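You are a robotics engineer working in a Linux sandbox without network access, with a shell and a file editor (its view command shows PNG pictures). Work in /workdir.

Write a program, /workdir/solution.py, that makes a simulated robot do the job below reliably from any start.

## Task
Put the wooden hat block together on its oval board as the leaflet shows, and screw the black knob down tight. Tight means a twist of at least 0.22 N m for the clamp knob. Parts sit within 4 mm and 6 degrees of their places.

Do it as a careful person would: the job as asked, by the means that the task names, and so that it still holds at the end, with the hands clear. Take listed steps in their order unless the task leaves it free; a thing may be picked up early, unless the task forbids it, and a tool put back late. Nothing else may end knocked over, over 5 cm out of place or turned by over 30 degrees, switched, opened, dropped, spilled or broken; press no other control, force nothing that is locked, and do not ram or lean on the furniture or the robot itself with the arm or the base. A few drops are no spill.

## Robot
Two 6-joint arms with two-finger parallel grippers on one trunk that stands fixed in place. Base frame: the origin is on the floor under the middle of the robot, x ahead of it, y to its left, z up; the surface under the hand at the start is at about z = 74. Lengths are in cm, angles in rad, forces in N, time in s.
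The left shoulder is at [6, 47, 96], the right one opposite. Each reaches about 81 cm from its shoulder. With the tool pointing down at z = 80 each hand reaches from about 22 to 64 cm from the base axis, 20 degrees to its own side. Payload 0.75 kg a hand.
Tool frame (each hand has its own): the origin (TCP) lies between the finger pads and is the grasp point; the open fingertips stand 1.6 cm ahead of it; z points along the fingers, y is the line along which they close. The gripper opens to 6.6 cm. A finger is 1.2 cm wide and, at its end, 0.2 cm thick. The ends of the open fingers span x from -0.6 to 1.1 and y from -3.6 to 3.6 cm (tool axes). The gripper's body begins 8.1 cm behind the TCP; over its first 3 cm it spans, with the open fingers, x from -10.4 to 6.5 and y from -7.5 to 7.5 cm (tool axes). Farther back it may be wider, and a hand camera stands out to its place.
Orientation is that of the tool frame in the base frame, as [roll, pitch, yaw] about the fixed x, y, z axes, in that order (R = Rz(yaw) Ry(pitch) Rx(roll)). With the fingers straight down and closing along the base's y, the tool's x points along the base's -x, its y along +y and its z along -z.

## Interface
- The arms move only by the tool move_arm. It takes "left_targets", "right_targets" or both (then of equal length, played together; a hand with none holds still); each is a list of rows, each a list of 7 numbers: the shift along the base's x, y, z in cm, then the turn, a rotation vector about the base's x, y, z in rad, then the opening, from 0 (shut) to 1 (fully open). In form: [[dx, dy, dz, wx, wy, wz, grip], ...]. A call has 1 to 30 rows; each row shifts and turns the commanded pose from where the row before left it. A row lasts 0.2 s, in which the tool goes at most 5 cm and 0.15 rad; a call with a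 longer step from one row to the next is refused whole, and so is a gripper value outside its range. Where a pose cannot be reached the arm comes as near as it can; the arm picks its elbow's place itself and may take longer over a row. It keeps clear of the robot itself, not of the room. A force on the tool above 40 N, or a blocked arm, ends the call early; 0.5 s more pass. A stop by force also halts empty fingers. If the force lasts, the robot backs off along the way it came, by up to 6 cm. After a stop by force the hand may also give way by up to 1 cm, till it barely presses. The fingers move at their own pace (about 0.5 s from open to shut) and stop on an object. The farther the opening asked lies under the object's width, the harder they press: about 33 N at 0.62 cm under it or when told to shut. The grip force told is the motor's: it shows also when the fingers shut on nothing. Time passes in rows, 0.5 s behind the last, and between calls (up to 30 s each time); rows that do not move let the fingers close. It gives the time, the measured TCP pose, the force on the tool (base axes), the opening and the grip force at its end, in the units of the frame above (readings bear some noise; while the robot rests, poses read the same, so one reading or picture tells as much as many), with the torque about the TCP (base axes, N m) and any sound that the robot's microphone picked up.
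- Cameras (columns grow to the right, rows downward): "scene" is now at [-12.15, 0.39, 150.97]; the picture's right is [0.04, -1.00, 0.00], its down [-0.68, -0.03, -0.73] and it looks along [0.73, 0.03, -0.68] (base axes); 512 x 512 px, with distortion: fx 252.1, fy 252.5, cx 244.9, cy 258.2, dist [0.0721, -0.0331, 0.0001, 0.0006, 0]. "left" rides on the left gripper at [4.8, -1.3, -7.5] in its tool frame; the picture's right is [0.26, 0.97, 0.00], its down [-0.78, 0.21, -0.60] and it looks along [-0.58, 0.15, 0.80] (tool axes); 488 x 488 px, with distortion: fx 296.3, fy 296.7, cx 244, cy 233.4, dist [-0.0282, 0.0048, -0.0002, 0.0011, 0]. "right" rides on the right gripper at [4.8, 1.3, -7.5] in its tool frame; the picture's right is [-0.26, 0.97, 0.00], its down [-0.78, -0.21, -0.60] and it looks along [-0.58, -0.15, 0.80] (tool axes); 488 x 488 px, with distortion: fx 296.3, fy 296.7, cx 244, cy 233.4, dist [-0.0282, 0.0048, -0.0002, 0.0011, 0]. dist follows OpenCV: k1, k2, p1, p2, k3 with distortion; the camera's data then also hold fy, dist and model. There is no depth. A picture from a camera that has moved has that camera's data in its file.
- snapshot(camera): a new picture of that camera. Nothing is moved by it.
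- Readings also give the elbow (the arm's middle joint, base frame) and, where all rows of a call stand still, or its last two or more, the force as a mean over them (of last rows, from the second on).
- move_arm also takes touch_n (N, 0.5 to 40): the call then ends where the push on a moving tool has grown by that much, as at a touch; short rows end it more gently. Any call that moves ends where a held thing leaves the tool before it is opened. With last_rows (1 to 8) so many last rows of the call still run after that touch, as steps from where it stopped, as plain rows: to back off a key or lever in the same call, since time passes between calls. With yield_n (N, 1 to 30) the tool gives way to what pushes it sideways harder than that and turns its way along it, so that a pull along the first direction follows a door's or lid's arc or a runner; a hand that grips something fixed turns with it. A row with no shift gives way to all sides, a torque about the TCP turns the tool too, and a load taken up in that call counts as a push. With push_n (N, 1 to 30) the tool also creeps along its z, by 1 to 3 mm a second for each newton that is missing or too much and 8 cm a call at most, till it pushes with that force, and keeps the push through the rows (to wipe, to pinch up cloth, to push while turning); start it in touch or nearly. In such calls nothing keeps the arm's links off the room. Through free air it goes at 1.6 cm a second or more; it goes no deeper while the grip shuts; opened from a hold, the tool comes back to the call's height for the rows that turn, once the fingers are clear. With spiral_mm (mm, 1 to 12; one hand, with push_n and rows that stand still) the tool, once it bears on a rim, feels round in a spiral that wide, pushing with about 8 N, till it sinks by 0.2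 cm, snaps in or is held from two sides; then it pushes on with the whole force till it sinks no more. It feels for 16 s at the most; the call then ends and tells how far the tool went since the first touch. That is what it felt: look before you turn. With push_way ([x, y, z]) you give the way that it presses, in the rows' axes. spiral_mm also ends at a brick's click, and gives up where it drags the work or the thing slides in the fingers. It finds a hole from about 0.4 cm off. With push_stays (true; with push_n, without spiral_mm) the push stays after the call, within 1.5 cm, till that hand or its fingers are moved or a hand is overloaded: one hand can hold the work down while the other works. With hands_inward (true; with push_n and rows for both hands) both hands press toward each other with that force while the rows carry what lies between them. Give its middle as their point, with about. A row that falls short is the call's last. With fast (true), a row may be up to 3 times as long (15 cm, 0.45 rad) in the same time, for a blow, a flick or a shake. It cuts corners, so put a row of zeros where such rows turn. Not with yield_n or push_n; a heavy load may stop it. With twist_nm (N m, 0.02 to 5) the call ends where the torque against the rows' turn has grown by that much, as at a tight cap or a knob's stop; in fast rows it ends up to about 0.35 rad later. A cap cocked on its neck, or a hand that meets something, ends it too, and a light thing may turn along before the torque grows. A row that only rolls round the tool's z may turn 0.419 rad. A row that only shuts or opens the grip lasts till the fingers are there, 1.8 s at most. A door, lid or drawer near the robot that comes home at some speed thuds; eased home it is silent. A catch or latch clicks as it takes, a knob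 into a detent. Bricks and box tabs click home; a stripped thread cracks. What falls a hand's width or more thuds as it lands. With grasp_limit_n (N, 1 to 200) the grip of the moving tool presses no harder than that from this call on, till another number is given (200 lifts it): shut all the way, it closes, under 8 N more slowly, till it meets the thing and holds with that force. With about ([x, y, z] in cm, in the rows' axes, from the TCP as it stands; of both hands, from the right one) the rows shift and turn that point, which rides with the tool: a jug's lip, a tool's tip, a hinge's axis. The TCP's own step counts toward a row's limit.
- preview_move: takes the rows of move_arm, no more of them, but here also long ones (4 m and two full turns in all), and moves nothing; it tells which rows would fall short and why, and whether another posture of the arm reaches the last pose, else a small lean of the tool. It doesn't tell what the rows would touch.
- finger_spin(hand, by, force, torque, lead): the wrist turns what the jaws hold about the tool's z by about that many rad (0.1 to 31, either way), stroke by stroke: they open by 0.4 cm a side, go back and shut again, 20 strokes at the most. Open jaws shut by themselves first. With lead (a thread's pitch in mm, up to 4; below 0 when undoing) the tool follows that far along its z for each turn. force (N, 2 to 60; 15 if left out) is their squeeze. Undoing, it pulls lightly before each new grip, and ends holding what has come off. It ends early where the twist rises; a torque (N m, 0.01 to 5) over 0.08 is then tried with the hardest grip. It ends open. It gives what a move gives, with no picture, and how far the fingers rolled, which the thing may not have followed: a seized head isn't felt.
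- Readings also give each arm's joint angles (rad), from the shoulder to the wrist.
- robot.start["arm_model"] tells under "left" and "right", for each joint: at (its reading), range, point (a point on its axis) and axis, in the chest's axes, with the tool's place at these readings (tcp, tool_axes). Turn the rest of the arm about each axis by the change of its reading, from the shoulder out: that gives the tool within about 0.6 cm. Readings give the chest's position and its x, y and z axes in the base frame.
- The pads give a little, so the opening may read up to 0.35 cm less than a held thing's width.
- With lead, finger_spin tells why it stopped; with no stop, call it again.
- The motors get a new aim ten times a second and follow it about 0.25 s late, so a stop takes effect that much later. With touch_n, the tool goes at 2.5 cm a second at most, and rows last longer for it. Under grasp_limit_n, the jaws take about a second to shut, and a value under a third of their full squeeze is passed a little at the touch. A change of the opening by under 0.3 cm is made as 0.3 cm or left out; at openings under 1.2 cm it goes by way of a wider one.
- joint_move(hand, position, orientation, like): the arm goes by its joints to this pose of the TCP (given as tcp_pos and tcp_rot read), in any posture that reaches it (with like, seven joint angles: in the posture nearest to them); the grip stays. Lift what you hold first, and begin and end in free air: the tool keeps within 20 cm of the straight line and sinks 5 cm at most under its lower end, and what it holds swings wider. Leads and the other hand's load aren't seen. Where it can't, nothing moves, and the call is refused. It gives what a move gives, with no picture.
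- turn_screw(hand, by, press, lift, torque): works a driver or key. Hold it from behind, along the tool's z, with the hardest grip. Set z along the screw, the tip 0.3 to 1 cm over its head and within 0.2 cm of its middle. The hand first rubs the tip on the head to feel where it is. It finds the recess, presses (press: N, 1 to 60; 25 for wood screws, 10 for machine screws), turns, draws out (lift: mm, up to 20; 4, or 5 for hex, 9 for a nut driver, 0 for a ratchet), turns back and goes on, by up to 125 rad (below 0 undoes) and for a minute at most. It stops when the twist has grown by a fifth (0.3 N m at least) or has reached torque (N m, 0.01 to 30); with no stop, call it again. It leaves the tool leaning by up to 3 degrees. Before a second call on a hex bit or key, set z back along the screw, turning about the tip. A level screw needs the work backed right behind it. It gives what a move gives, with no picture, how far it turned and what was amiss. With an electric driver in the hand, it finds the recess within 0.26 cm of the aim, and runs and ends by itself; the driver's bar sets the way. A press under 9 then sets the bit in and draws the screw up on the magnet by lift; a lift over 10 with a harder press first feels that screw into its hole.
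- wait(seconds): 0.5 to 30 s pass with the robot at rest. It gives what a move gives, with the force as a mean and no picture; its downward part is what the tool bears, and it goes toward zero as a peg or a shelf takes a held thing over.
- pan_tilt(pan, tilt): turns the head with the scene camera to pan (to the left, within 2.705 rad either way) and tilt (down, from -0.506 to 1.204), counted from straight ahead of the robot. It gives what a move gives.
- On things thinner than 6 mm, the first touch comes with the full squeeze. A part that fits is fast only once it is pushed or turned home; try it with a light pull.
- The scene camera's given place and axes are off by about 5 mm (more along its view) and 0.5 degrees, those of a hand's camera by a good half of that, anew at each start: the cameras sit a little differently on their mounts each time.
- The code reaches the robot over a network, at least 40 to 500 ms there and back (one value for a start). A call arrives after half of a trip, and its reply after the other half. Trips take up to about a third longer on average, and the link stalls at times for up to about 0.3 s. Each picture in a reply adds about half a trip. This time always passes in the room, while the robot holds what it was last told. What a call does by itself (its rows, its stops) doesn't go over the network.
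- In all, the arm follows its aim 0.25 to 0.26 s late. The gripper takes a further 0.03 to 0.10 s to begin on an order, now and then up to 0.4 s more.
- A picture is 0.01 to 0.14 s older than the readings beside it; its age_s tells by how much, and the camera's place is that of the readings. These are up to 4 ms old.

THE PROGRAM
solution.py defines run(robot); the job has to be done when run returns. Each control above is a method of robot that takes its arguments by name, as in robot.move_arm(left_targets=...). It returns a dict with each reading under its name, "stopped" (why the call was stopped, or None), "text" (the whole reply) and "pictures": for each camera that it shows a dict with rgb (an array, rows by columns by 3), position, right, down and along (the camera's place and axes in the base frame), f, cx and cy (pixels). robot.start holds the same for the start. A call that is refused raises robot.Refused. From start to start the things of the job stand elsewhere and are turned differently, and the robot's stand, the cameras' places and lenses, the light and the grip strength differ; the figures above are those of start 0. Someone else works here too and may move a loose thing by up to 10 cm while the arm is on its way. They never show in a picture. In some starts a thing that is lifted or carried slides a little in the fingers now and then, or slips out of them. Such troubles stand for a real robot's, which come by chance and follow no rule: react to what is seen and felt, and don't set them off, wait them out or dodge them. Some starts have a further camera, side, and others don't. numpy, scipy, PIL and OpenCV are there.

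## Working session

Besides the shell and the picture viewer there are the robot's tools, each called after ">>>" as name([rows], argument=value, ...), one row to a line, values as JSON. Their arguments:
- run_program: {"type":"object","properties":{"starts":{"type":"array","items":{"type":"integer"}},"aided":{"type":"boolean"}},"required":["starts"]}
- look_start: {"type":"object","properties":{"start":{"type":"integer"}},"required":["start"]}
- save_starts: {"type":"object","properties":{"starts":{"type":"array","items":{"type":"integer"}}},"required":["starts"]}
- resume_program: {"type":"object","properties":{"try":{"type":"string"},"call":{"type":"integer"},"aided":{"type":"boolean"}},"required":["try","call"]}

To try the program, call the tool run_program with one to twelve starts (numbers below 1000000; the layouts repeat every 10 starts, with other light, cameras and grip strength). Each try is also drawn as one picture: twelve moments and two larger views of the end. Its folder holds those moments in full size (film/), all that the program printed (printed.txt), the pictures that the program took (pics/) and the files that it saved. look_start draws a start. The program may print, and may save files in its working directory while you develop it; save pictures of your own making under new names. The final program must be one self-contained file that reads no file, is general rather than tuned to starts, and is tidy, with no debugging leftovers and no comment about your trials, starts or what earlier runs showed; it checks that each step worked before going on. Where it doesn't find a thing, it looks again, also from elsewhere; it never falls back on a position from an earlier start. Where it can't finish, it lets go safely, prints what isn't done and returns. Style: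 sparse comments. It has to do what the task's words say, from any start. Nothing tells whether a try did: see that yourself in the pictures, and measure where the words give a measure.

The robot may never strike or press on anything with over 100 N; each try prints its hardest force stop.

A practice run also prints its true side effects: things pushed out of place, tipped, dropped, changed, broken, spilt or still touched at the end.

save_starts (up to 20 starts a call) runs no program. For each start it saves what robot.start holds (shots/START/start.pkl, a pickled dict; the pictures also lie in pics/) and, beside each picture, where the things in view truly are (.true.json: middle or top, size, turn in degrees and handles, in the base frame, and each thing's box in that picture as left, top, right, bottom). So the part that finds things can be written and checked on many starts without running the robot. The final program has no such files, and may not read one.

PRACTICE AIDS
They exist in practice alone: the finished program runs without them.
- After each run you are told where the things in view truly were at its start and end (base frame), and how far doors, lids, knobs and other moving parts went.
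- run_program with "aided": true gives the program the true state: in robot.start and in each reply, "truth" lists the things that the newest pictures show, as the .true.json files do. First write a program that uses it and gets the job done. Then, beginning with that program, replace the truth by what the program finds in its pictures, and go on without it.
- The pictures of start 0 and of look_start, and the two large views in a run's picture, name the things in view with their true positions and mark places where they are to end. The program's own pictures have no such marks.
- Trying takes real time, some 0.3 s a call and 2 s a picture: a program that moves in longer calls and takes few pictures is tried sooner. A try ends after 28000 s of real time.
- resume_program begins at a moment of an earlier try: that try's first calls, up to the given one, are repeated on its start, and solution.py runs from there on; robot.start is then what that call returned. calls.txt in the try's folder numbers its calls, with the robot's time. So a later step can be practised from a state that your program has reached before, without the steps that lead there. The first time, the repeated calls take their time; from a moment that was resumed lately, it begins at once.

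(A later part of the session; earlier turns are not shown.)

```bash
cd /workdir/dev; sed -n 655,1127p src/4_job.py
```

```text
# Ways into a seat: height over the entry, shift across it, and cant.
STRAIGHT = [(1.1, 0, 0), (-1.2, 0, 0)]
CANTED = [(1.1, -0.45, 1), (-0.45, -0.45, 1), (-0.8, 0.35, 1), (-1.8, 0.1, 0)]
# Where a fingertip pushes down a part that hangs between the others.
PUSH_AT = dict(end=((-0.6, 0, 8.4),), centre=((2.7, 0, 8.4), (-2.7, 0, 8.4)))


def over(T, height):
    """A tool pose raised within the plane of its pads."""
    return shifted(T, height * unit(UP - T[2, 1] * T[:3, 1]))


class Builder(Planner):
    """Takes parts up, puts them down and seats them."""

    def __init__(self, robot):
        super().__init__(robot)
        self.faults, self.mended, self.twist = set(), collections.Counter(), 0.0

    def stand_off(self, hand, T):
        """A clear pose behind a grasp, from which the camera sees the place between the fingers."""
        poses = np.array([shifted(T @ frame(p=(x, 0, -back)), up * UP) for x, back, up in
                          ((3, 9, 0), (2, 7, 1), (0, 8, 1), (0, 5, 3), (0, 2, 5), (0, 0, 6))])
        good = np.isfinite(strain(self.belief.solve(hand, poses), 0.5))
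        good &= headroom(self.terrain(), hand, poses, OPEN, 1) < -0.7
        return poses[good.argmax() if good.any() else -1]

    def approach(self, name, k, aside):
        """Brings a hand just over its grasp, going by pictures. Gives the plan, and how far over it is."""
        (G, widths), seen_from = GRASPS[kind_of(name)][:2], None
        for _ in range(6):
            plan = self.plan(name, k, aside)
            if not np.isfinite(plan.cost):
                raise Trouble(f"the {title(name)} is out of reach")
            arm, before = self.work_with(plan.hand), self.belief.pose(name)
            T = before @ G[plan.grasp]
            if seen_from != plan.hand:
                arm.opening = OPEN
                arm.travel(self.stand_off(plan.hand, T))
                self.inspect(self.look(plan.hand), name)
                seen_from = plan.hand if norm(gap(before, self.belief.pose(name))[:3]) < 2.5 else None
                continue
            arm.opening = min(OPEN, widths[plan.grasp] + 1.6)
            above = headroom(self.terrain(), plan.hand, T[None], widths[plan.grasp] - 2)[0].clip(1, 4) + 0.9
            arm.travel(over(T, above + 0.6))
            arm.settle(over(T, above), 0.2, 1)
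            if name in self.observe(self.look(plan.hand), [name])[0]:
                return plan, above
            seen_from = None
        raise Trouble(f"the {title(name)} does not keep still")

    def pick(self, name, plan, above):
        arm, (G, width, _, square) = self.arms[plan.hand], (field[plan.grasp] for field in GRASPS[kind_of(name)])
        rest = self.belief.pose(name)
        T, opening = rest @ G, arm.opening
        if norm(gap(over(T, above), arm.pose())[:2]) > 0.2:
            arm.settle(over(T, above), 0.2)
        arm.glide(T, 0.6)
        if norm(gap(T, arm.pose())[:3]) > 0.7:
            raise Trouble(f"the fingers met something at the {title(name)}")
        arm.grip(0)
        if abs(arm.width + 0.15 - width) > 0.6:
            arm.grip(opening)
            raise Trouble(f"the grasp of the {title(name)} failed")
        arm.load, arm.span = name, width
        self.dropped.discard(name)
        off = gap(inv(arm.pose()) @ T, np.eye(4)) * (1, 0, 1, 0, 1, 0)
        self.belief.put(name, arm.pose() @ nudge(np.eye(4), off) @ inv(G), FREE, arm.hand)
        pinched, gripped = apply(inv(self.belief.local[name]), PINCH), arm.width
        arm.rise(2.5, 1.0)
        self.watch(arm)
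        slide = norm(apply(inv(self.belief.local[name]), PINCH) - pinched)
        if square and (slide > 0.9 or arm.width < gripped - 0.2):
            self.set_down(arm, rest)
            raise Trouble(f"the {title(name)} slid in the fingers")
        return arm

    def tool_for(self, arm, pose, above=0.0):
        return shifted(pose, above * UP) @ inv(self.belief.local[arm.load])

    def let_go(self, arm, pose, sigma, carrier=None):
        name, arm.load = arm.load, None
        self.belief.put(name, pose, sigma, carrier)
        wide = min(OPEN, arm.span + 1.5)
        arm.grip(wide if headroom(self.terrain(), arm.hand, arm.pose()[None], wide)[0] < 0.2 else arm.span + 0.8)
        arm.rise(4.5, 1.0)

    def set_down(self, arm, pose):
        arm.travel(self.tool_for(arm, pose, 2.0))
        with contextlib.suppress(Trouble):
            self.watch(arm)
        arm.settle(self.tool_for(arm, pose, 1.0), 0.3, 2)
        arm.glide(self.tool_for(arm, pose, -0.2), 0.5)
        if pose[2, 2] < 0.99:
            self.dropped.add(arm.load)
        self.let_go(arm, pose, FREE if arm.load in self.dropped else RESTING * 0.5)

    def opening_for(self, kind, k):
        """Where a part goes in, against its seat: clear of the brim and midway between the crown's sides."""
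        offset = np.r_[CLEAR_OF_BRIM.get(kind, (0, 0)), 0, 0, 0, 0].astype(float)
        if kind in ("end", "centre", "bar"):
            back = inv(self.seat_pose(kind, k))
            faces = [apply(back @ self.belief.pose(name), [(-5, 2.684, 5), (5, 2.684, 5)])
                     for name in ("side 1", "side 2")]
            slope, middle = np.mean([np.polyfit(face[:, 0], face[:, 1], 1) for face in faces], 0)
            offset[[1, 5]] = middle if kind == "end" else 0, slope
        return offset

    def aim_for(self, arm, k, above, aside):
        kind = kind_of(arm.load)
        return self.tool_for(arm, self.seat_pose(kind, k) @ nudge(np.eye(4), self.opening_for(kind, k) + aside), above)

    def lookouts(self, arm, goal):
        """Clear poses, at or near this one, from which the board shows past the load."""
        def rating(T):
            return prospect(self.belief.posed(arm.hand, arm.solve(T)), self.lenses[arm.hand], ["board", *self.seated])

        if rating(goal) > 0.8:
            yield goal
        poses = shifted(goal, grid((-9, -9, 0), (9, 9, 6), 3))
        poses = poses[np.isfinite(strain(arm.solve(poses), 0.5)) & (arm.need(self.terrain(arm.load), poses) < 1)]
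        yield from poses[np.argsort([0.05 * norm(gap(T, goal)) - rating(T) for T in poses])[:2]]

    def line_up(self, arm, k, above, aside):
        """Holds the load exactly over its seat, going by pictures."""
        for _ in range(3):
            arm.settle(self.aim_for(arm, k, above, aside), 0.1)
            if self.watch(arm) < 0:
                raise Trouble("the board is not where it was")
            miss = self.miss(arm.load, k) - self.opening_for(kind_of(arm.load), k) - aside
            if norm(miss[:2]) + 6 * abs(miss[5]) < 0.14 and abs(miss[2] - above) < 0.4:
                break

    def enter(self, arm, k, aside, cant):
        """Starts the load into its seat: straight, or canted with one edge first to part the crown's sides."""
        entry = ENTRY[kind_of(arm.load)]
        ways = [(entry + z, aside + cant * np.array([0, y, 0, -0.14 * roll, 0, 0]))
                for z, y, roll in (CANTED if cant else STRAIGHT)]
        if cant and not arm.reaches([self.aim_for(arm, k, *way) for way in ways]):
            return False
        self.line_up(arm, k, *ways[0])
        arm.glide([self.aim_for(arm, k, *way) for way in ways[1:]], 0.35)
        self.watch(arm)
        if arm.load == KNOB and self.miss(KNOB, k)[2] > entry - 0.6:
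            arm.feel_about()
            self.watch(arm)
        return self.miss(arm.load, k)[2] < entry - 0.6

    def lower(self, arm, k, aside):
        """Lets the load down in stages, as far as the fingers can go along. Gives whether it went."""
        name, terrain = arm.load, self.terrain(arm.load)
        home = aside + np.array(OUTWARD.get(kind_of(name), [0] * 6))
        low, lower = (headroom(terrain, arm.hand, self.aim_for(arm, k, 0, way)[None], arm.span + gape)[0]
                      for way, gape in ((aside, 0), (home, 0.7)))
        low, top = max(low, 0.5), self.miss(name, k)[2]
        for height in np.linspace(top, low, int(np.ceil(max(top - low - 0.3, 0) / 2.5)) + 1)[1:]:
            arm.glide(self.aim_for(arm, k, height, aside), 0.7)
            if self.miss(name, k)[2] > height + 1.1:
                return False
        homeward = [(low, aside), (low, home), (lower if lower > 0.3 else -0.3, home)]
        if low < 1.85:
            arm.glide([self.aim_for(arm, k, *way) for way in homeward[1:]], 0.4)
        self.watch(arm)
        astray = self.miss(name, k) * (1, 0, 0, 0, 0, 0)
        if kind_of(name) == "side" and norm(astray) > 0.17 and self.miss(name, k)[2] < low:
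            arm.glide([self.aim_for(arm, k, above, way - astray) for above, way in homeward], 0.4)
            self.watch(arm)
        return self.miss(name, k)[2] < max(low, lower) + (0.8 if kind_of(name) in PUSH_AT else 0)

    def insert(self, arm, k):
        name, kind = arm.load, kind_of(arm.load)
        for lookout in self.lookouts(arm, self.aim_for(arm, k, ENTRY[kind] + 2.0, 0)):
            arm.travel(lookout)
            if self.watch(arm) > 0:
                break
        else:
            raise Trouble("the board is not where it was")
        if norm(self.miss(name, k)[:3] - (ENTRY[kind] + 2.0) * UP) > 1.5:
            arm.travel(self.aim_for(arm, k, ENTRY[kind] + 2.0, 0))
        away = 0
        for x, y, cant in ATTEMPTS.get(kind, ATTEMPTS[None]):
            aside = np.array([0.12 * x, 0.12 * y * (away or 1), 0, 0, 0, 0])
            if self.enter(arm, k, aside, cant) and (name == KNOB or self.lower(arm, k, aside)):
                break
            away = away or np.sign(self.miss(name, k)[3])
            arm.rise(max(1.0, ENTRY[kind] + 1.5 - self.miss(name, k)[2]), 0.8)
            self.watch(arm)
        else:
            raise Trouble(f"the {title(name)} does not go in")
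        self.seated[name] = k
        self.let_go(arm, self.seat_pose(kind, k) @ nudge(np.eye(4), self.miss(name, k) * FLAT), SEATED, "board")
        shot = self.look(arm.hand)
        self.observe(shot, ["board", *(other for other in self.seated if other != name)])
        if not (self.gauge(shot, name, k) and self.in_place(name)):
            self.audit(name)

    def reach_in(self, T, opening, above):
        """Brings an empty hand just over the handiest of these poses. Gives the arm and that pose."""
        way = self.handiest(shifted(T[:, None], 0.5 * UP), self.terrain(), opening, above + 1)
        if not way:
            raise Trouble("no hand gets at the work")
        arm, T = self.work_with(way[0]), shifted(way[1][0], -0.5 * UP)
        arm.opening = opening
        arm.travel(shifted(T, (above + 1) * UP))
        self.observe(self.look(arm.hand), ["board", *self.seated])
        arm.settle(shifted(T, above * UP), 0.2)
        return arm, T

    def push_down(self, name):
        """Pushes a hanging part home with the shut fingers."""
        R, height = pointings(np.linspace(-0.5, 0.5, 7)), self.miss(name, self.seated[name])[2]
        tops = apply(self.belief.pose(name), PUSH_AT[kind_of(name)])
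        arm, T = self.reach_in(np.vstack([frame(R, at - R @ PINCH) for at in tops]), 0, 1)
        arm.glide(shifted(T, -(height + 0.7) * UP), 0.4)
        arm.rise(height + 3)
        self.audit(name)

    def spread(self, depth):
        """Eases the crown's ends out to the brim, by opening the fingers between them on either side of the rod."""
        R = pointings(np.linspace(-0.7, 0.7, 15), (-np.pi / 2, np.pi / 2))
        between = self.belief.pose("board") @ frame(R, SEATS["bar"] - R @ (PINCH - depth * UP))
        arm, T = self.reach_in(between, 3.6, depth + 1.5)
        arm.glide(T, 0.5)
        for opening in (*np.linspace(4.5, OPEN, 7), 4.5):
            arm.grip(opening)
        arm.rise(5)
        ends = [name for name in self.seated if kind_of(name) == "end"]
        for name in ends:
            self.belief.put(name, self.seat_pose("end", self.seated[name]), SEATED, "board")
        self.audit(*ends)

    def audit(self, *suspects):
        """Checks the parts on the board, from a second side before one counts as out of place, and mends faults."""
        doubtful, missing = set(self.seated), None
        suspects = [*suspects, *(name for name in self.seated if not self.in_place(name))]
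        for shot in self.overviews(*suspects[:1]):
            amiss = self.observe(shot, ["board", *self.seated])[1].union(suspects)
            unseen = {name for name in doubtful & amiss if not self.gauge(shot, name, self.seated[name])}
            missing = unseen if missing is None else missing & unseen
            doubtful = {name for name in doubtful if name in missing or not self.in_place(name)}
            if not doubtful:
                break
        if missing is None:
            raise Trouble("the hands' cameras do not see the board")
        self.checked, self.faults = True, doubtful
        for name in sorted(doubtful):
            self.mended[name] += 1
            miss, tries = self.miss(name, self.seated[name]), self.mended[name]
            if tries > 4 or self.twist:
                continue
            if name in missing:
                self.lose(name)
                self.dropped.add(name)
            elif kind_of(name) in PUSH_AT and miss[2] > 0.3 and tries < 3:
                return self.push_down(name)
            elif self.cramps(name) and miss[2] < 0.3:
                return self.spread(1.1 + 0.3 * tries)
            elif np.isfinite(self.plan(name, self.seated[name]).cost):
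                del self.seated[name]

    def dislodge(self, name):
        """Rolls or drags a part that no grasp gets at with the shut fingertips, and leaves it to be found anew."""
        terrain, before = self.terrain(name), self.belief.pose(name)
        flick = self.flick(kind_of(name), before, terrain)
        stroke = flick or np.isinf(self.takes(name, terrain)).all() and self.drag(name, terrain)
        if not stroke:
            self.lose(name)
            raise Trouble(f"the {title(name)} is out of reach")
        arm, path = self.work_with(stroke[0]), stroke[1]
        arm.opening = OPEN
        arm.travel(shifted(path[0], 4.5 * UP))
        self.inspect(self.look(arm.hand), name)
        arm.grip(0)
        touch = apply(path[0], PINCH)
        path = shifted(path, apply(self.belief.pose(name) @ inv(before), touch) - touch)
        arm.settle(shifted(path[0], 2.5 * UP), 0.2)
        arm.glide(path[0], 0.4)
        self.belief.put(name, shifted(before, (path[-1] - path[0])[:3, 3] * (1, 1, 0)), FREE)
        self.lose(name)
        self.dropped.add(name)
        if not arm.play(arm.solve(path[1:-1]) if flick else arm.paced(path[:-1], 0.8)):
            arm.glide(path[-1], 0.6)
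        arm.rise(9)

    def step(self, kind):
        """Moves one part: to its seat if possible, else to a better place on the table."""
        if all(kind_of(name) != kind for name in self.loose()):
            return self.hunt(next(name for name in self.lost() if kind_of(name) == kind))
        name, k, aside = self.choose(kind)
        if k is None:
            return self.dislodge(name)
        plan, above = self.approach(name, k, aside)
        arm = self.pick(name, plan, above)
        if plan.stop is None:
            self.insert(arm, k)
        else:
            self.set_down(arm, plan.stop)
            self.shunted[name] += aside


# ---------------------------------------------------------------- the job

TURN_STEP, KNOB_GAPE = 0.135, 5.6
# Readings of the twist include the wrist's friction: what counts as resisting, as tight, and as surely tight.
FIRM, TIGHT, VERY_TIGHT = 0.18, 0.26, 0.34


class Job(Builder):
    """Builds in the leaflet's order, screws the knob down, and recovers from what goes wrong."""

    def __init__(self, robot):
        super().__init__(robot)
        self.suspects = []

    def stroke(self):
        """The hand and the longest clockwise run of grips on the knob, in the frame of its seat."""
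        seat, terrain, best = self.seat_pose("knob", 0), self.terrain(KNOB), (-np.inf, None, None)
        for hand, lean in itertools.product(HANDS, np.radians(np.arange(-42, 43, 3))):
            R = about(2, -TURN_STEP * np.arange(96)) @ DOWN @ about(1, lean)
            grips = frame(R, 0.65 * UP - R @ PINCH)
            q = self.belief.solve(hand, shifted(seat @ grips, 3.4 * UP))
            good = (strain(q) < 1.0) & (headroom(terrain, hand, shifted(seat @ grips, 0.4 * UP), KNOB_GAPE) < 0)
            cuts = np.nonzero(~good[1:] | ~good[:-1] | (np.abs(np.diff(q, axis=0)).max(1) > 0.3))[0] + 1
            run = max(np.split(np.arange(96), cuts), key=len)[:41]
            merit = np.log(len(run)) - 1.5 * abs(lean) - 0.5 * strain(q[run]).mean()
            if len(run) > 5 and merit > best[0]:
                best = merit, hand, grips[run]
        if best[1] is None:
            raise Trouble("no hand can turn the knob")
        return best[1:]

    def knob_height(self, hand):
        self.belief.loosen(KNOB, (0, 0, 0.08, 0, 0, 0))
        for doubt in (0.1, 0.3):
            self.belief.loosen("board", RESTING * doubt)
            if KNOB in self.observe(self.look(hand), ["board", *self.seated])[0] and self.in_place(KNOB):
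                return max(0, self.miss(KNOB, 0)[2])
        raise Trouble("the knob is not on the rod")

    def turn(self, arm, path, rows):
        """Turns the gripped knob along a path till it resists. Gives how many rows it went, and the twists felt."""
        twists = []
        for done in range(1, len(path), rows):
            stop = arm.play(path[done:done + rows])
            twists.append(-self.reading(arm.hand)[:3, 2] @ self.reply[arm.hand + "_moment"])
            astray = norm(gap(arm.pose(), arm.pose(arm.aim))[:2]) > 0.5
            if stop or astray or twists[-1] > VERY_TIGHT or sum(twist > FIRM for twist in twists[-3:]) > 1:
                break
        return done + rows, twists

    def tighten(self):
        """Screws the knob down stroke by stroke, till it resists in one fresh grip after another."""
        hand, grips = self.stroke()
        arm, peaks = self.work_with(hand), []

        def poses(height):
            return shifted(self.seat_pose("knob", 0) @ grips, height * UP)

        arm.opening = KNOB_GAPE
        arm.travel(poses(3.2)[0])
        for _ in range(int(70 / (len(grips) * TURN_STEP)) + 12):
            height = self.knob_height(hand)
            if height < 0.4 and (sum(peak > VERY_TIGHT for peak in peaks) >= 3 or len(peaks) >= 8):
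                self.twist, self.checked = max(peaks), False
                return
            arm.settle(poses(height + 1.7)[0], 0.25, 2)
            arm.glide(poses(height)[0], 0.7)
            arm.grip(0)
            if abs(arm.width - 3.5) > 0.4:
                arm.grip(KNOB_GAPE)
                raise Trouble("the grasp of the knob failed")
            done, twists = self.turn(arm, arm.solve(poses(height - 0.1)), 3)
            peaks = peaks + [max(twists)] if max(twists[:3]) > FIRM else []
            arm.grip(KNOB_GAPE)
            arm.rise(2.5)
            arm.play(arm.solve(poses(height + 2.5)[np.r_[min(done, len(grips)) - 1:0:-1, 0, 0, 0]]))
        raise Trouble("the knob does not come tight")

    def put_aside(self, arm):
        """Stands the load on a free part of the table, or lays it there as it hangs."""
        name, kind, terrain = arm.load, kind_of(arm.load), self.terrain(arm.load)
        k, held = self.free_seats(kind)[0], inv(self.belief.local[name])
        gives = shortlist(self.gives(kind, k, terrain)) or shortlist([GRASPS[kind][2]] * 2)
        for attitude in (np.eye(3), self.belief.pose(name)[:3, :3]):
            plan = self.by_stop(name, k, [Plan(0, arm.hand)], gives, terrain, held=held, attitude=attitude)
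            if np.isfinite(plan.cost):
                return self.set_down(arm, plan.stop)
        raise Trouble(f"there is no room to put the {title(name)} down")

    def recover(self):
        """Lifts the hands out of the work and empties them."""
        for arm in self.arms.values():
            name = arm.load
            if name and not arm.holds:
                arm.load = None
                k = self.nearest_seat(name)
                if norm(self.miss(name, k)[:2]) < 1.5:
                    self.belief.put(name, self.seat_pose(kind_of(name), k), SEATED, "board")
                    self.seated[name], self.suspects = k, [name]
                else:
                    self.lose(name)
                    self.dropped.add(name)
            if "board" in self.belief.local:
                need = arm.need(self.terrain(arm.load), arm.pose()[None])[0]
                if need > 0:
                    arm.rise(min(need, 15), 1.0)
            if arm.load:
                self.put_aside(arm)

    def advance(self):
        """Does the next thing that is needed. Gives whether all is done."""
        if "board" not in self.belief.local:
            self.clear_view()
        self.survey()
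        kind = next((kind_of(name) for name in PARTS if name not in self.seated), None)
        unsought = [name for name in self.lost() if name not in self.hunted]
        if len(self.calibrated) < 2:
            for hand in sorted(set(HANDS) - self.calibrated):
                self.calibrate(hand)
            self.checked = True
        elif unsought:
            self.hunt(unsought[0])
        elif not self.checked:
            self.audit(*self.suspects)
            self.suspects = []
        elif kind:
            self.step(kind)
            self.checked &= kind != "bar"
        elif not self.twist:
            self.tighten()
        else:
            return True

    def give_up(self):
        """Lets a load down onto what is under it, and draws the hands back."""
        for arm in self.arms.values():
                if arm.load:
                    skin = apply(self.belief.pose(arm.load), SHAPES[kind_of(arm.load)].skin)
                    drop = self.terrain(arm.load).shortfall(skin, np.zeros(len(skin))).clip(max=0)
                    arm.glide(shifted(arm.pose(), drop * UP), 0.5)
                    self.let_go(arm, self.belief.pose(arm.load), FREE)
            self.park()

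    def work(self):
        idle, most, shaken = 0, 0, False
        while idle < 45:
            try:
                if shaken:
                    self.recover()
                shaken = False
                if self.advance():
                    break
            except Exception as trouble:
                print(f"Taking it up afresh: {trouble}.")
                shaken, self.checked = True, False
            idle, most = 0 if len(self.seated) > most else idle + 1, max(most, len(self.seated))
        else:
            self.give_up()
        self.report()

    def report(self):
        open_points = [f"a {title(name)} is not in its place" for name in PARTS
                       if name not in self.seated or name in self.faults]
        if self.twist < TIGHT:
            open_points.append("the knob is not known to be tight")
        print("Not done: " + "; ".join(open_points) + "." if open_points
              else f"The hat block is together, and the knob resisted {self.twist:.2f} N m.")


def run(robot):
    Job(robot).work()
```

```bash
cd /workdir/dev; cat src/3_motion.py
```

```text
# ---------------------------------------------------------------- room to move

class Terrain:
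    """Height map of what stands on the table, grown sideways by every margin up to 7 cm."""

    CELL, CORNER, SIZE = 0.25, np.array([-5.0, -100.0]), np.array([460, 800])

    def __init__(self, things):
        top = np.full(self.SIZE, TABLE, np.float32)
        for shape, T in things:
            for planes, V, _, _ in shape.solids:
                cells = self.cells(apply(T, V))
                (i0, j0), (i1, j1) = cells.min(0), cells.max(0) + 1
                xy = np.stack(np.mgrid[i0:i1, j0:j1], -1) * self.CELL + self.CORNER
                n = planes[:, :3] @ T[:3, :3].T
                room = n @ T[:3, 3] - planes[:, 3] - xy @ n[:, :2].T
                z = (room[..., n[:, 2] > 0.2] / n[n[:, 2] > 0.2, 2]).min(-1)
                steep = (n[:, 2] > 1e-3) & (n[:, 2] <= 0.2)
                z = np.minimum(z, ((room[..., steep] + 0.05) / n[steep, 2]).min(-1, initial=np.inf))
                within = np.all(room - z[..., None] * n[:, 2] > -0.08, -1)
                top[i0:i1, j0:j1] = np.maximum(top[i0:i1, j0:j1], np.where(within, z, TABLE))
        top[:self.cells(DECK)[0]] = DECK[2]
        for shoulder in SHOULDERS.values():
            cv2.circle(top, tuple(map(int, self.cells(shoulder)[::-1])), int(8 / self.CELL), 98.0, -1)
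        grown = [top]
        for k in range(28):
            kernel = cv2.getStructuringElement((cv2.MORPH_RECT, cv2.MORPH_CROSS)[k % 2], (3, 3))
            grown.append(cv2.dilate(grown[-1], kernel))
        self.grown = np.array(grown)

    def cells(self, P):
        return np.clip(np.round((P[..., :2] - self.CORNER) / self.CELL).astype(int), 0, self.SIZE - 1)

    def height(self, P, margin=0.0):
        cells = self.cells(P)
        k = np.minimum(np.round(np.divide(margin, self.CELL)).astype(int), len(self.grown) - 1)
        return self.grown[k, cells[..., 0], cells[..., 1]]

    def sunk(self, P):
        """The share of a thing's lower points that lie within something else."""
        P = P[P[:, 2] < P[:, 2].min() + 1]
        return np.mean(self.height(P) > P[:, 2] + 0.6)

    def shortfall(self, P, margins, wider=0.0):
        """By how much each set of points has to rise to keep its margins."""
        return (self.height(P, margins + wider) + margins - P[..., 2]).max(-1)

    def bear(self, shape, R, xy):
        """The poses that a shape tips into when it is laid down so turned, with its core over these spots."""
        P, R = np.float32(shape.skin[::len(shape.skin) // 60 + 1] - shape.core), np.float32(R)
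        for step in (*np.geomspace(0.25, 0.03, 9), 0):
            W = P @ R.swapaxes(1, 2)
            depth = self.height(0.93 * W[..., :2] + xy[:, None]) - W[..., 2]
            load = np.exp((depth - depth.max(1, keepdims=True)) / 0.25)
            lever = np.einsum("nm,nmk->nk", load / load.sum(1, keepdims=True), W)
            torque = np.cross(lever, UP)
            R = np.float32(Rotation.from_rotvec(step * torque / norm(torque).clip(2)[:, None]).as_matrix()) @ R
        return frame(R, np.c_[xy, depth.max(1)] - R @ shape.core)


def hand_points(opening):
    """Points of the fingers and the hand in the tool frame, each with the margin that it has to keep."""
    rings, points = np.array(FINGER)[::-1], []
    for z in np.r_[1.6:-4:-0.7, -4.6:-8.2:-1.1]:
        x0, x1, thickness = (np.interp(z, rings[:, 0], rings[:, k]) for k in (1, 2, 3))
        inner = (1.6 - z) * 0.097
        xy = grid((x0, inner), (x1, thickness), 0.9)
        xy = xy[np.isin(xy[:, 0], (x0, x1)) | np.isin(xy[:, 1], (inner, thickness))] + (0, opening / 2)
        points += [level(level(xy * (1, s), z), 0.15 + 0.06 * (1.6 - z)) for s in (1, -1)]
    for lo, hi in (((-2.7, -7.5, -11), (3.2, 7.5, -8.1)), ((-10.4, -2.5, -14), (-4, 2.5, -8.1)),
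                   ((3.5, -3, -11), (6.5, 3, -7.2))):
        points.append(level(grid(lo, hi, 2.2), 1.25))
    points.append(level([(0, 0, -14), (0, 0, -17), (0, 0, -20), (0, 0, -22)], 4.5))
    points = np.vstack(points)
    return points[:, :3], points[:, 3]


def headroom(terrain, hand, T, opening, wider=0.0):
    """By how much the hand and forearm at these poses have to rise to be clear."""
    points, margins = hand_points(opening)
    pan, pitch, elbow = backward(hand, T)[:, :3].T
    forearm = (about(2, pan) @ about(1, pitch + elbow))[:, None, :, 2]
    wrist = apply(T, -UP[None] * WRIST)
    P = np.concatenate([apply(T, points), wrist - forearm * np.array([5, 10, 15, 20])[:, None]], 1)
    return terrain.shortfall(P, np.r_[margins, [4.0] * 4], wider)


def sweeps(start, goal):
    """Ways from one tool pose to another that keep a load level: either way round, straight or bowed."""
    change, line = goal[:3, :3] @ start[:3, :3].T, goal[:3, 3] - start[:3, 3]
    yaw = np.arctan2(change[1, 0] - change[0, 1], change[0, 0] + change[1, 1])
    tilt = Rotation.from_matrix(about(2, -yaw) @ change).as_rotvec()
    for turn in (yaw, yaw - np.copysign(2 * np.pi, yaw)):
        for bow in (0, 7, -7, 14, -14, 24, -24):
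            t = np.linspace(0, 1, int(max(norm(line) + 2 * abs(bow), 15 * (abs(turn) + norm(tilt))) / 1.5) + 3)[:, None]
            R = about(2, turn * t[:, 0]) @ Rotation.from_rotvec(t * tilt).as_matrix() @ start[:3, :3]
            yield frame(R, start[:3, 3] + t * line + bow * np.sin(np.pi * t) * unit(np.cross(line, UP)))


def strides(T):
    """The length of each step along poses, with turns counted at 22 cm a rad."""
    turn = Rotation.from_matrix(T[1:, :3, :3] @ T[:-1, :3, :3].swapaxes(1, 2)).magnitude()
    return np.maximum(norm(np.diff(T[:, :3, 3], axis=0)), 22 * turn) + 1e-6


class Arm:
    """Drives one arm. Its aim is in joint readings; the command leads the aim by friction and a learnt lag."""

    FRICTION = np.array([0.003, 0.013, 0.004, 0.003, 0.004, 0.003])
    SAG = np.array([0, -0.015, -0.012, 0, 0.004, 0])
    BACK_OFF = np.array([0.022, 0.07, 0.042, 0.04, 0.049, 0.042])
    APPROACH = np.array([0.5, 1, 1, 0.78, 0.58, 0.42, 0.3, 0.21, 0.14, 0.08, 0.035, 0, 0])[:, None]

    def __init__(self, job, hand):
        self.job, self.hand, self.load, self.span, self.in_step, self.halted = job, hand, None, 0, False, False
        self.opening, self.lag, self.sense = OPEN, self.SAG, np.zeros(6)
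        self.command = frame(DOWN, np.add(job.robot.start[hand + "_tcp_pos"], 0.3 * UP))
        self.aim = backward(hand, self.command)

    @property
    def q(self):
        return self.job.belief.joints[self.hand]

    @property
    def width(self):
        return self.job.reply[self.hand + "_grip_width"]

    @property
    def holds(self):
        return self.width > self.span - 1.0

    def pose(self, q=None):
        return self.job.belief.posed(self.hand, self.q if q is None else q).pose(self.hand)

    def solve(self, T):
        return self.job.belief.solve(self.hand, T)

    def learn(self, share):
        self.lag = np.clip(self.lag + share * (self.aim - self.q), -0.06, 0.06)

    def play(self, path, halting=False, **options):
        """Runs through joint readings, a row each. Gives the reason if the robot stopped early."""
        calls, effort = [[]], 0
        for q in path:
            # Hoisting a load far out reads as a large force, unless it is done in short calls.
            hoisting = self.load and q[1] > 0.7 and q[1] - self.aim[1] < -0.004 and kind_of(self.load) in HEAVY
            self.sense = np.clip(self.sense + (q - self.aim) / 0.003, -1, 1)
            goal = forward(self.hand, q + self.lag + self.FRICTION * self.sense)[0]
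            step = gap(goal, self.command)
            n = int(np.ceil(max(norm(step[:3]) / (0.8 if self.halted else 4.8), norm(step[3:]) / 0.145, 1)))
            for _ in range(n):
                effort += 1 if halting or hoisting else 0
                if len(calls[-1]) == 30 or effort > 2:
                    calls, effort = calls + [[]], min(effort, 1)
                calls[-1].append([*map(float, step / n), float(np.clip(self.opening / OPEN, 0, 1))])
            self.command, self.aim, self.halted = goal, q, False
        for rows in calls:
            reply = self.job.call("move_arm", **{self.hand + "_targets": rows}, **options)
            stop = reply["stopped"] or ("a row fell short" if "short by" in reply["text"] else None)
            if stop:
                self.resync()
            if self.load and not self.holds:
                raise Trouble(f"the {title(self.load)} left the fingers")
            if stop:
                return stop

    def resync(self):
        """After a stop the robot's command is its measured pose."""
        self.aim, self.sense, self.command = self.q, np.zeros(6), forward(self.hand, self.q)[0]
        self.in_step, self.halted = False, True

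    def restate(self):
        """Sets the robot's command exactly to the one reckoned here."""
        with contextlib.suppress(self.job.robot.Refused):
            self.job.call("joint_move", hand=self.hand, position=self.command[:3, 3].tolist(),
                          orientation=Rotation.from_matrix(self.command[:3, :3]).as_euler("xyz").tolist(),
                          like=self.job.reply[self.hand + "_joint angles"])
        self.in_step = True

    def paced(self, T, speed):
        """Joint readings along poses at so many cm a row, easing in and out, and slower at full stretch."""
        q = self.solve(T)
        along = np.r_[0, np.cumsum(strides(T) * (1 + speed * ramp(q[1:, 2] - CRANK, 0.6, 0.4)))]
        rows = int(np.ceil(along[-1] / speed)) + 1
        weights = np.minimum(np.minimum(np.arange(rows) + 1, rows - np.arange(rows)), 2)
        at = np.cumsum(weights) / weights.sum() * along[-1]
        return list(np.stack([np.interp(at, along, joint) for joint in q.T], 1))

    def line(self, start, goal):
        step = gap(goal, start)
        return np.array([nudge(start, step * t) for t in np.linspace(0, 1, 12)])

    def reaches(self, T):
        return np.isfinite(strain(self.solve(np.array(T)), 0)).all()

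    def check_reach(self, T):
        if not self.reaches(T):
            raise Trouble(f"the {self.hand} arm does not reach")

    def straight(self, goals, speed):
        poses, path = [self.pose(self.aim), *np.reshape(goals, (-1, 4, 4))], []
        for start, goal in zip(poses, poses[1:]):
            path += self.paced(self.line(start, goal), speed) + [self.solve(goal)]
        return path

    def glide(self, goals, speed=1.0, **options):
        """Goes straight to a pose, or through several."""
        self.check_reach(goals)
        return self.play(self.straight(goals, speed), **options)

    def wrist(self, T):
        return T[..., :3, 3] - T[..., :3, 2] * WRIST - SHOULDERS[self.hand] - self.job.belief.offsets[self.hand][6:9]

    def drawn_in(self, T, reach=57.8):
        """Poses shifted toward the shoulder till the wrist is within this reach."""
        wrist = self.wrist(T)
        excess = (norm(wrist[..., :2]) - np.sqrt(np.maximum(reach ** 2 - wrist[..., 2] ** 2, 1))).clip(0)
        return shifted(T, -unit(wrist * (1, 1, 0)) * excess[..., None])

    def rise(self, height, speed=1.5):
        """Goes up by this much from any posture, and makes up for the weight of a load."""
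        self.aim = self.q
        goal = self.drawn_in(shifted(self.pose(), height * UP), np.clip(norm(self.wrist(self.pose())), 59.3, 59.9))
        for _ in range(4):
            if not self.play(self.straight(goal, speed)):
                if goal[2, 3] - self.pose()[2, 3] < 0.7:
                    break
                self.learn(0.8)

    def need(self, terrain, poses):
        """By how much each pose on a way has to rise for the hand and its load to pass."""
        need = headroom(terrain, self.hand, poses, max(self.width, self.opening), 1.25) + 1.3
        if self.load:
            skin = apply(poses @ self.job.belief.local[self.load], SHAPES[kind_of(self.load)].skin)
            need = np.maximum(need, terrain.shortfall(skin, np.zeros(skin.shape[1]), 1.75) + 2.0)
        return need

    def way_to(self, goal):
        """The lowest clear way to a pose, apart from its first and last climb; a load climbs only where it must."""
        job, start, best = self.job, self.pose(self.aim), (np.inf, None)
        terrain = job.terrain(self.load)
        by_joints = np.array([self.pose(q) for q in np.linspace(self.aim, self.solve(goal), 40)])
        for poses in [*sweeps(start, goal), by_joints]:
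            if self.load:
                poses[:, 2, 3] = min(start[2, 3], goal[2, 3])
            poses = self.drawn_in(poses)
            along = np.r_[0, np.cumsum(strides(poses))]
            for _ in range(3):
                lift = (self.need(terrain, poses) - 1.2 * (np.abs(along[:, None] - along) - 2).clip(0)).max(1).clip(0)
                lifted = shifted(poses, lift[:, None] * UP)
                poses = self.drawn_in(lifted)
                if np.abs(poses - lifted).max() < 0.3:
                    break
            q = self.solve(poses)
            feasible = np.isfinite(strain(q, 0))
            if feasible[feasible.argmax():].all() and np.abs(np.diff(q, axis=0)).max() < 0.45:
                cost = strides(np.array([start, *poses, goal])).sum()
                if self.load:
                    carried = poses @ job.belief.local[self.load]
                    risk = (0.15 * (carried[:, 2, 3] - TABLE) + 20 * (1 - carried[:, 2, 2])
                            + 3 * ~job.on_table(carried[:, :2, 3], 3))
                    cost += risk[1:] @ strides(poses)
                if cost < best[0]:
                    best = cost, poses
        if best[1] is None:
            raise Trouble(f"the {self.hand} arm has no clear way")
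        return best[1]

    def travel(self, goal):
        """Goes by a clear way to a pose in free air, or to within a finger's breadth of it."""
        self.check_reach(shifted(goal, -1.5 * unit(self.wrist(goal))) if norm(self.wrist(goal)) > 60.1 else goal)
        goal = self.drawn_in(goal, 60.1)
        for pace in (1, 0.7, 0.5, 0.4):
            start, poses, path = self.pose(self.aim), self.way_to(goal), []
            if norm(poses[0, :3, 3] - start[:3, 3]) > 0.2:
                path += self.paced(self.line(start, poses[0]), 2.0 * pace)
            path += self.paced(poses, (3.6 if not self.load else 1.8 if kind_of(self.load) in HEAVY else 2.6) * pace)
            if norm(poses[-1, :3, 3] - goal[:3, 3]) > 0.2:
                path += [path[-1]] + self.paced(self.line(poses[-1], goal), 1.8 * pace)
            if not self.play(path + [self.solve(goal)], halting=pace < 1):
                return
        raise Trouble(f"the {self.hand} arm is held up on its way")

    def settle(self, goal, tolerance, tries=3):
        """Comes to a pose from just above, so that every joint's friction acts as in the descent to follow."""
        self.check_reach(goal)
        q = self.solve(goal)
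        way = np.where(self.solve(shifted(goal, -UP)) - q > -0.002, 1, -1)
        way[1] = 1
        for _ in range(tries):
            if self.play(q - way * self.BACK_OFF * self.APPROACH):
                continue
            miss = gap(goal, self.pose())
            if norm(miss[:2]) + 6 * abs(miss[5]) < tolerance and abs(miss[2]) < 0.3 and norm(miss[3:5]) < 0.02:
                break
            self.learn(0.8)

    def feel_about(self):
        """Lets the robot feel for a hole under the load; a touch ends it, so that the command is known again."""
        if not self.play([self.aim] * 2, push_n=6, spiral_mm=6, push_way=[0, 0, -1]):
            self.resync()
            self.glide(shifted(self.pose(), -2.5 * UP), 0.3, touch_n=1)

    def grip(self, opening):
        self.opening = opening
        self.play([self.aim] * 3)


# ---------------------------------------------------------------- ways to hold the parts

def pinches(kind):
    """Where a part can be pinched: point, closing direction, width and cost, in its own frame."""
    across = (0, 1, 0)
    if kind in BRIMS:
        brim = BRIMS[kind]
        a, b = np.mean([brim["outer"], brim["inner"]], 0)
        return [((*(oval(a, b, brim["middle"] + t)[0] - brim["origin"]), 1.05),
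                 unit(level(oval(b, a, brim["middle"] + t), 0)[0]), 4.7, 9 * t * t)
                for t in np.linspace(-0.5, 0.5, 11) * brim["spans"][0] / 0.88]
    if kind == "side":
        return [((x, 0.12 + 0.02 * x * x, 6.1), across, 5.15 - 0.045 * x * x, 0.3 * x * x) for x in (-2, -1, 0, 1, 2)]
    if kind == "end":
        return [((-0.3, 0, 7.3), across, 4.8, 1.0)] + [((-0.05, y, z), (1, 0, 0), 5.25, 0.4 * y * y + 1.5 * (z - 6.3))
                                                       for y in (0, -1.2, 1.2) for z in (6.3, 7.1)]
    if kind == "centre":
        return [((x, 0, 7.2), across, 4.8, 0.3 * x * x) for x in (-1.5, 0, 1.5)]
    if kind == "bar":
        return [((x, 0, 1.2), across, 4.7, 0.3 * x * x) for x in (-1.5, 0, 1.5)]
    return [((0, 0, 1.05), (np.cos(t), np.sin(t), 0), 3.6, 0) for t in np.arange(6) * np.pi / 6]


def fetching_pinches(kind):
    """Pinches good only for fetching a part: askew at the end of the arm's reach, or round its middle where it lies."""
    if kind not in ("end", "centre"):
        return []
    far, lying = range(35, 66, 5), range(50, 131, 10)
    return [((x, y, z) + along * np.cross(UP, axis), about(2, skew) @ axis, width / np.cos(skew),
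             4 + 30 * skew ** 2, leans)
            for (x, y, top), axis, width, _ in pinches(kind)[:2 if kind == "end" else 3]
            for along, z, leans in ((-1.2, top, far), (1.2, top, far), (0, 4.2, lying))
            for skew in (-0.33, -0.17, 0, 0.17, 0.33)]


def grasps_of(kind):
    """Tool poses in a part's frame, leaning about the closing direction; widths; costs; which may seat it."""
    poses, widths, costs, square = [], [], [], []
    plain = [(*pinch, range(0, 66, 5)) for pinch in pinches(kind)]
    for n, (point, axis, width, cost, leans) in enumerate(plain + fetching_pinches(kind)):
        for y in np.multiply.outer((1, -1), axis):
            R = np.c_[np.cross(UP, y), y, -UP] @ about(1, np.radians(np.union1d(np.negative(leans), leans)))
            unseen = np.sum((SHAPES[kind].core - point)[:2] * R[:, :2, 0], 1).clip(0)
            poses += list(frame(R, point - R @ PINCH))
            widths += [width] * len(R)
            costs += list(cost + 0.2 * unseen)
            square += [n < len(plain)] * len(R)
    return np.array(poses), np.array(widths), np.array(costs), np.array(square)


GRASPS = {kind: grasps_of(kind) for kind in SEATS}

# How far above its place a part comes free, and from how high it may be let go.
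ENTRY = dict(long=1.6, short=2.2, side=2.2, end=9.2, centre=11.7, bar=3.3, knob=1.65)
LET_GO = dict(long=0, short=0, side=0, end=2.8, centre=2.8, bar=0.5, knob=0)


def pointings(leans, azimuths=np.arange(24) * np.pi / 12):
    """Tool orientations with a level closing direction, leaning about it by these angles."""
    azimuth, lean = np.reshape(np.meshgrid(azimuths, leans), (2, -1))
    return about(2, azimuth) @ DOWN @ about(1, lean)


# Upper edges by which a lying part can be rolled, each with the direction from it along the part's top.
RIMS = dict(side=[((0, y, 0), UP) for y in (-2.54, 2.68)],
            centre=[((3.8 * x, y, 4.2), (-x, 0, 0)) for x in (1, -1) for y in (2.4, -2.4)])
# A fingertip's way from such an edge, back and down, a row each: it presses, flicks the part up, and leaves it.
FLICK = np.array([(-0.55, 1.8), (1.9, 2.1), (4.2, 2.9), (5.8, 3.2), (8.1, 2.2)])


def rate(belief, terrain, hand, T, openings, lift, let_go=0.0):
    """The cost of each tool pose and of the way up from it; the hand may stay higher by let_go to be clear."""
    cost = np.where((T[:, 2, 2] < -0.3) & (np.abs(T[:, 2, 1]) < 0.65), strain(belief.solve(hand, T)), np.inf)
    cost = np.maximum(cost, strain(belief.solve(hand, shifted(T, lift * UP)), 0.7))
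    openings, above = np.broadcast_to(np.round(np.minimum(openings, OPEN), 1), len(T)), np.zeros(len(T))
    for opening in np.unique(openings[np.isfinite(cost)]):
        k = np.isfinite(cost) & (openings == opening)
        need = np.array([headroom(terrain, hand, T[k], opening, wider) for wider in (0, 0.25, 0.75)])
        above[k] = need[0].clip(0)
        cost[k] += np.where(need[0] > let_go, np.inf, np.array([1.5, 0.7]) @ (need[1:] > above[k] + 0.1))
    lean = np.arccos(np.clip(-T[:, 2, 2], -1, 1))
    return cost + 2 * lean ** 2 + 3 * T[:, 2, 1] ** 2 + 0.8 * (-T[:, 2, 0]).clip(0) + 0.6 * above ** 2
```

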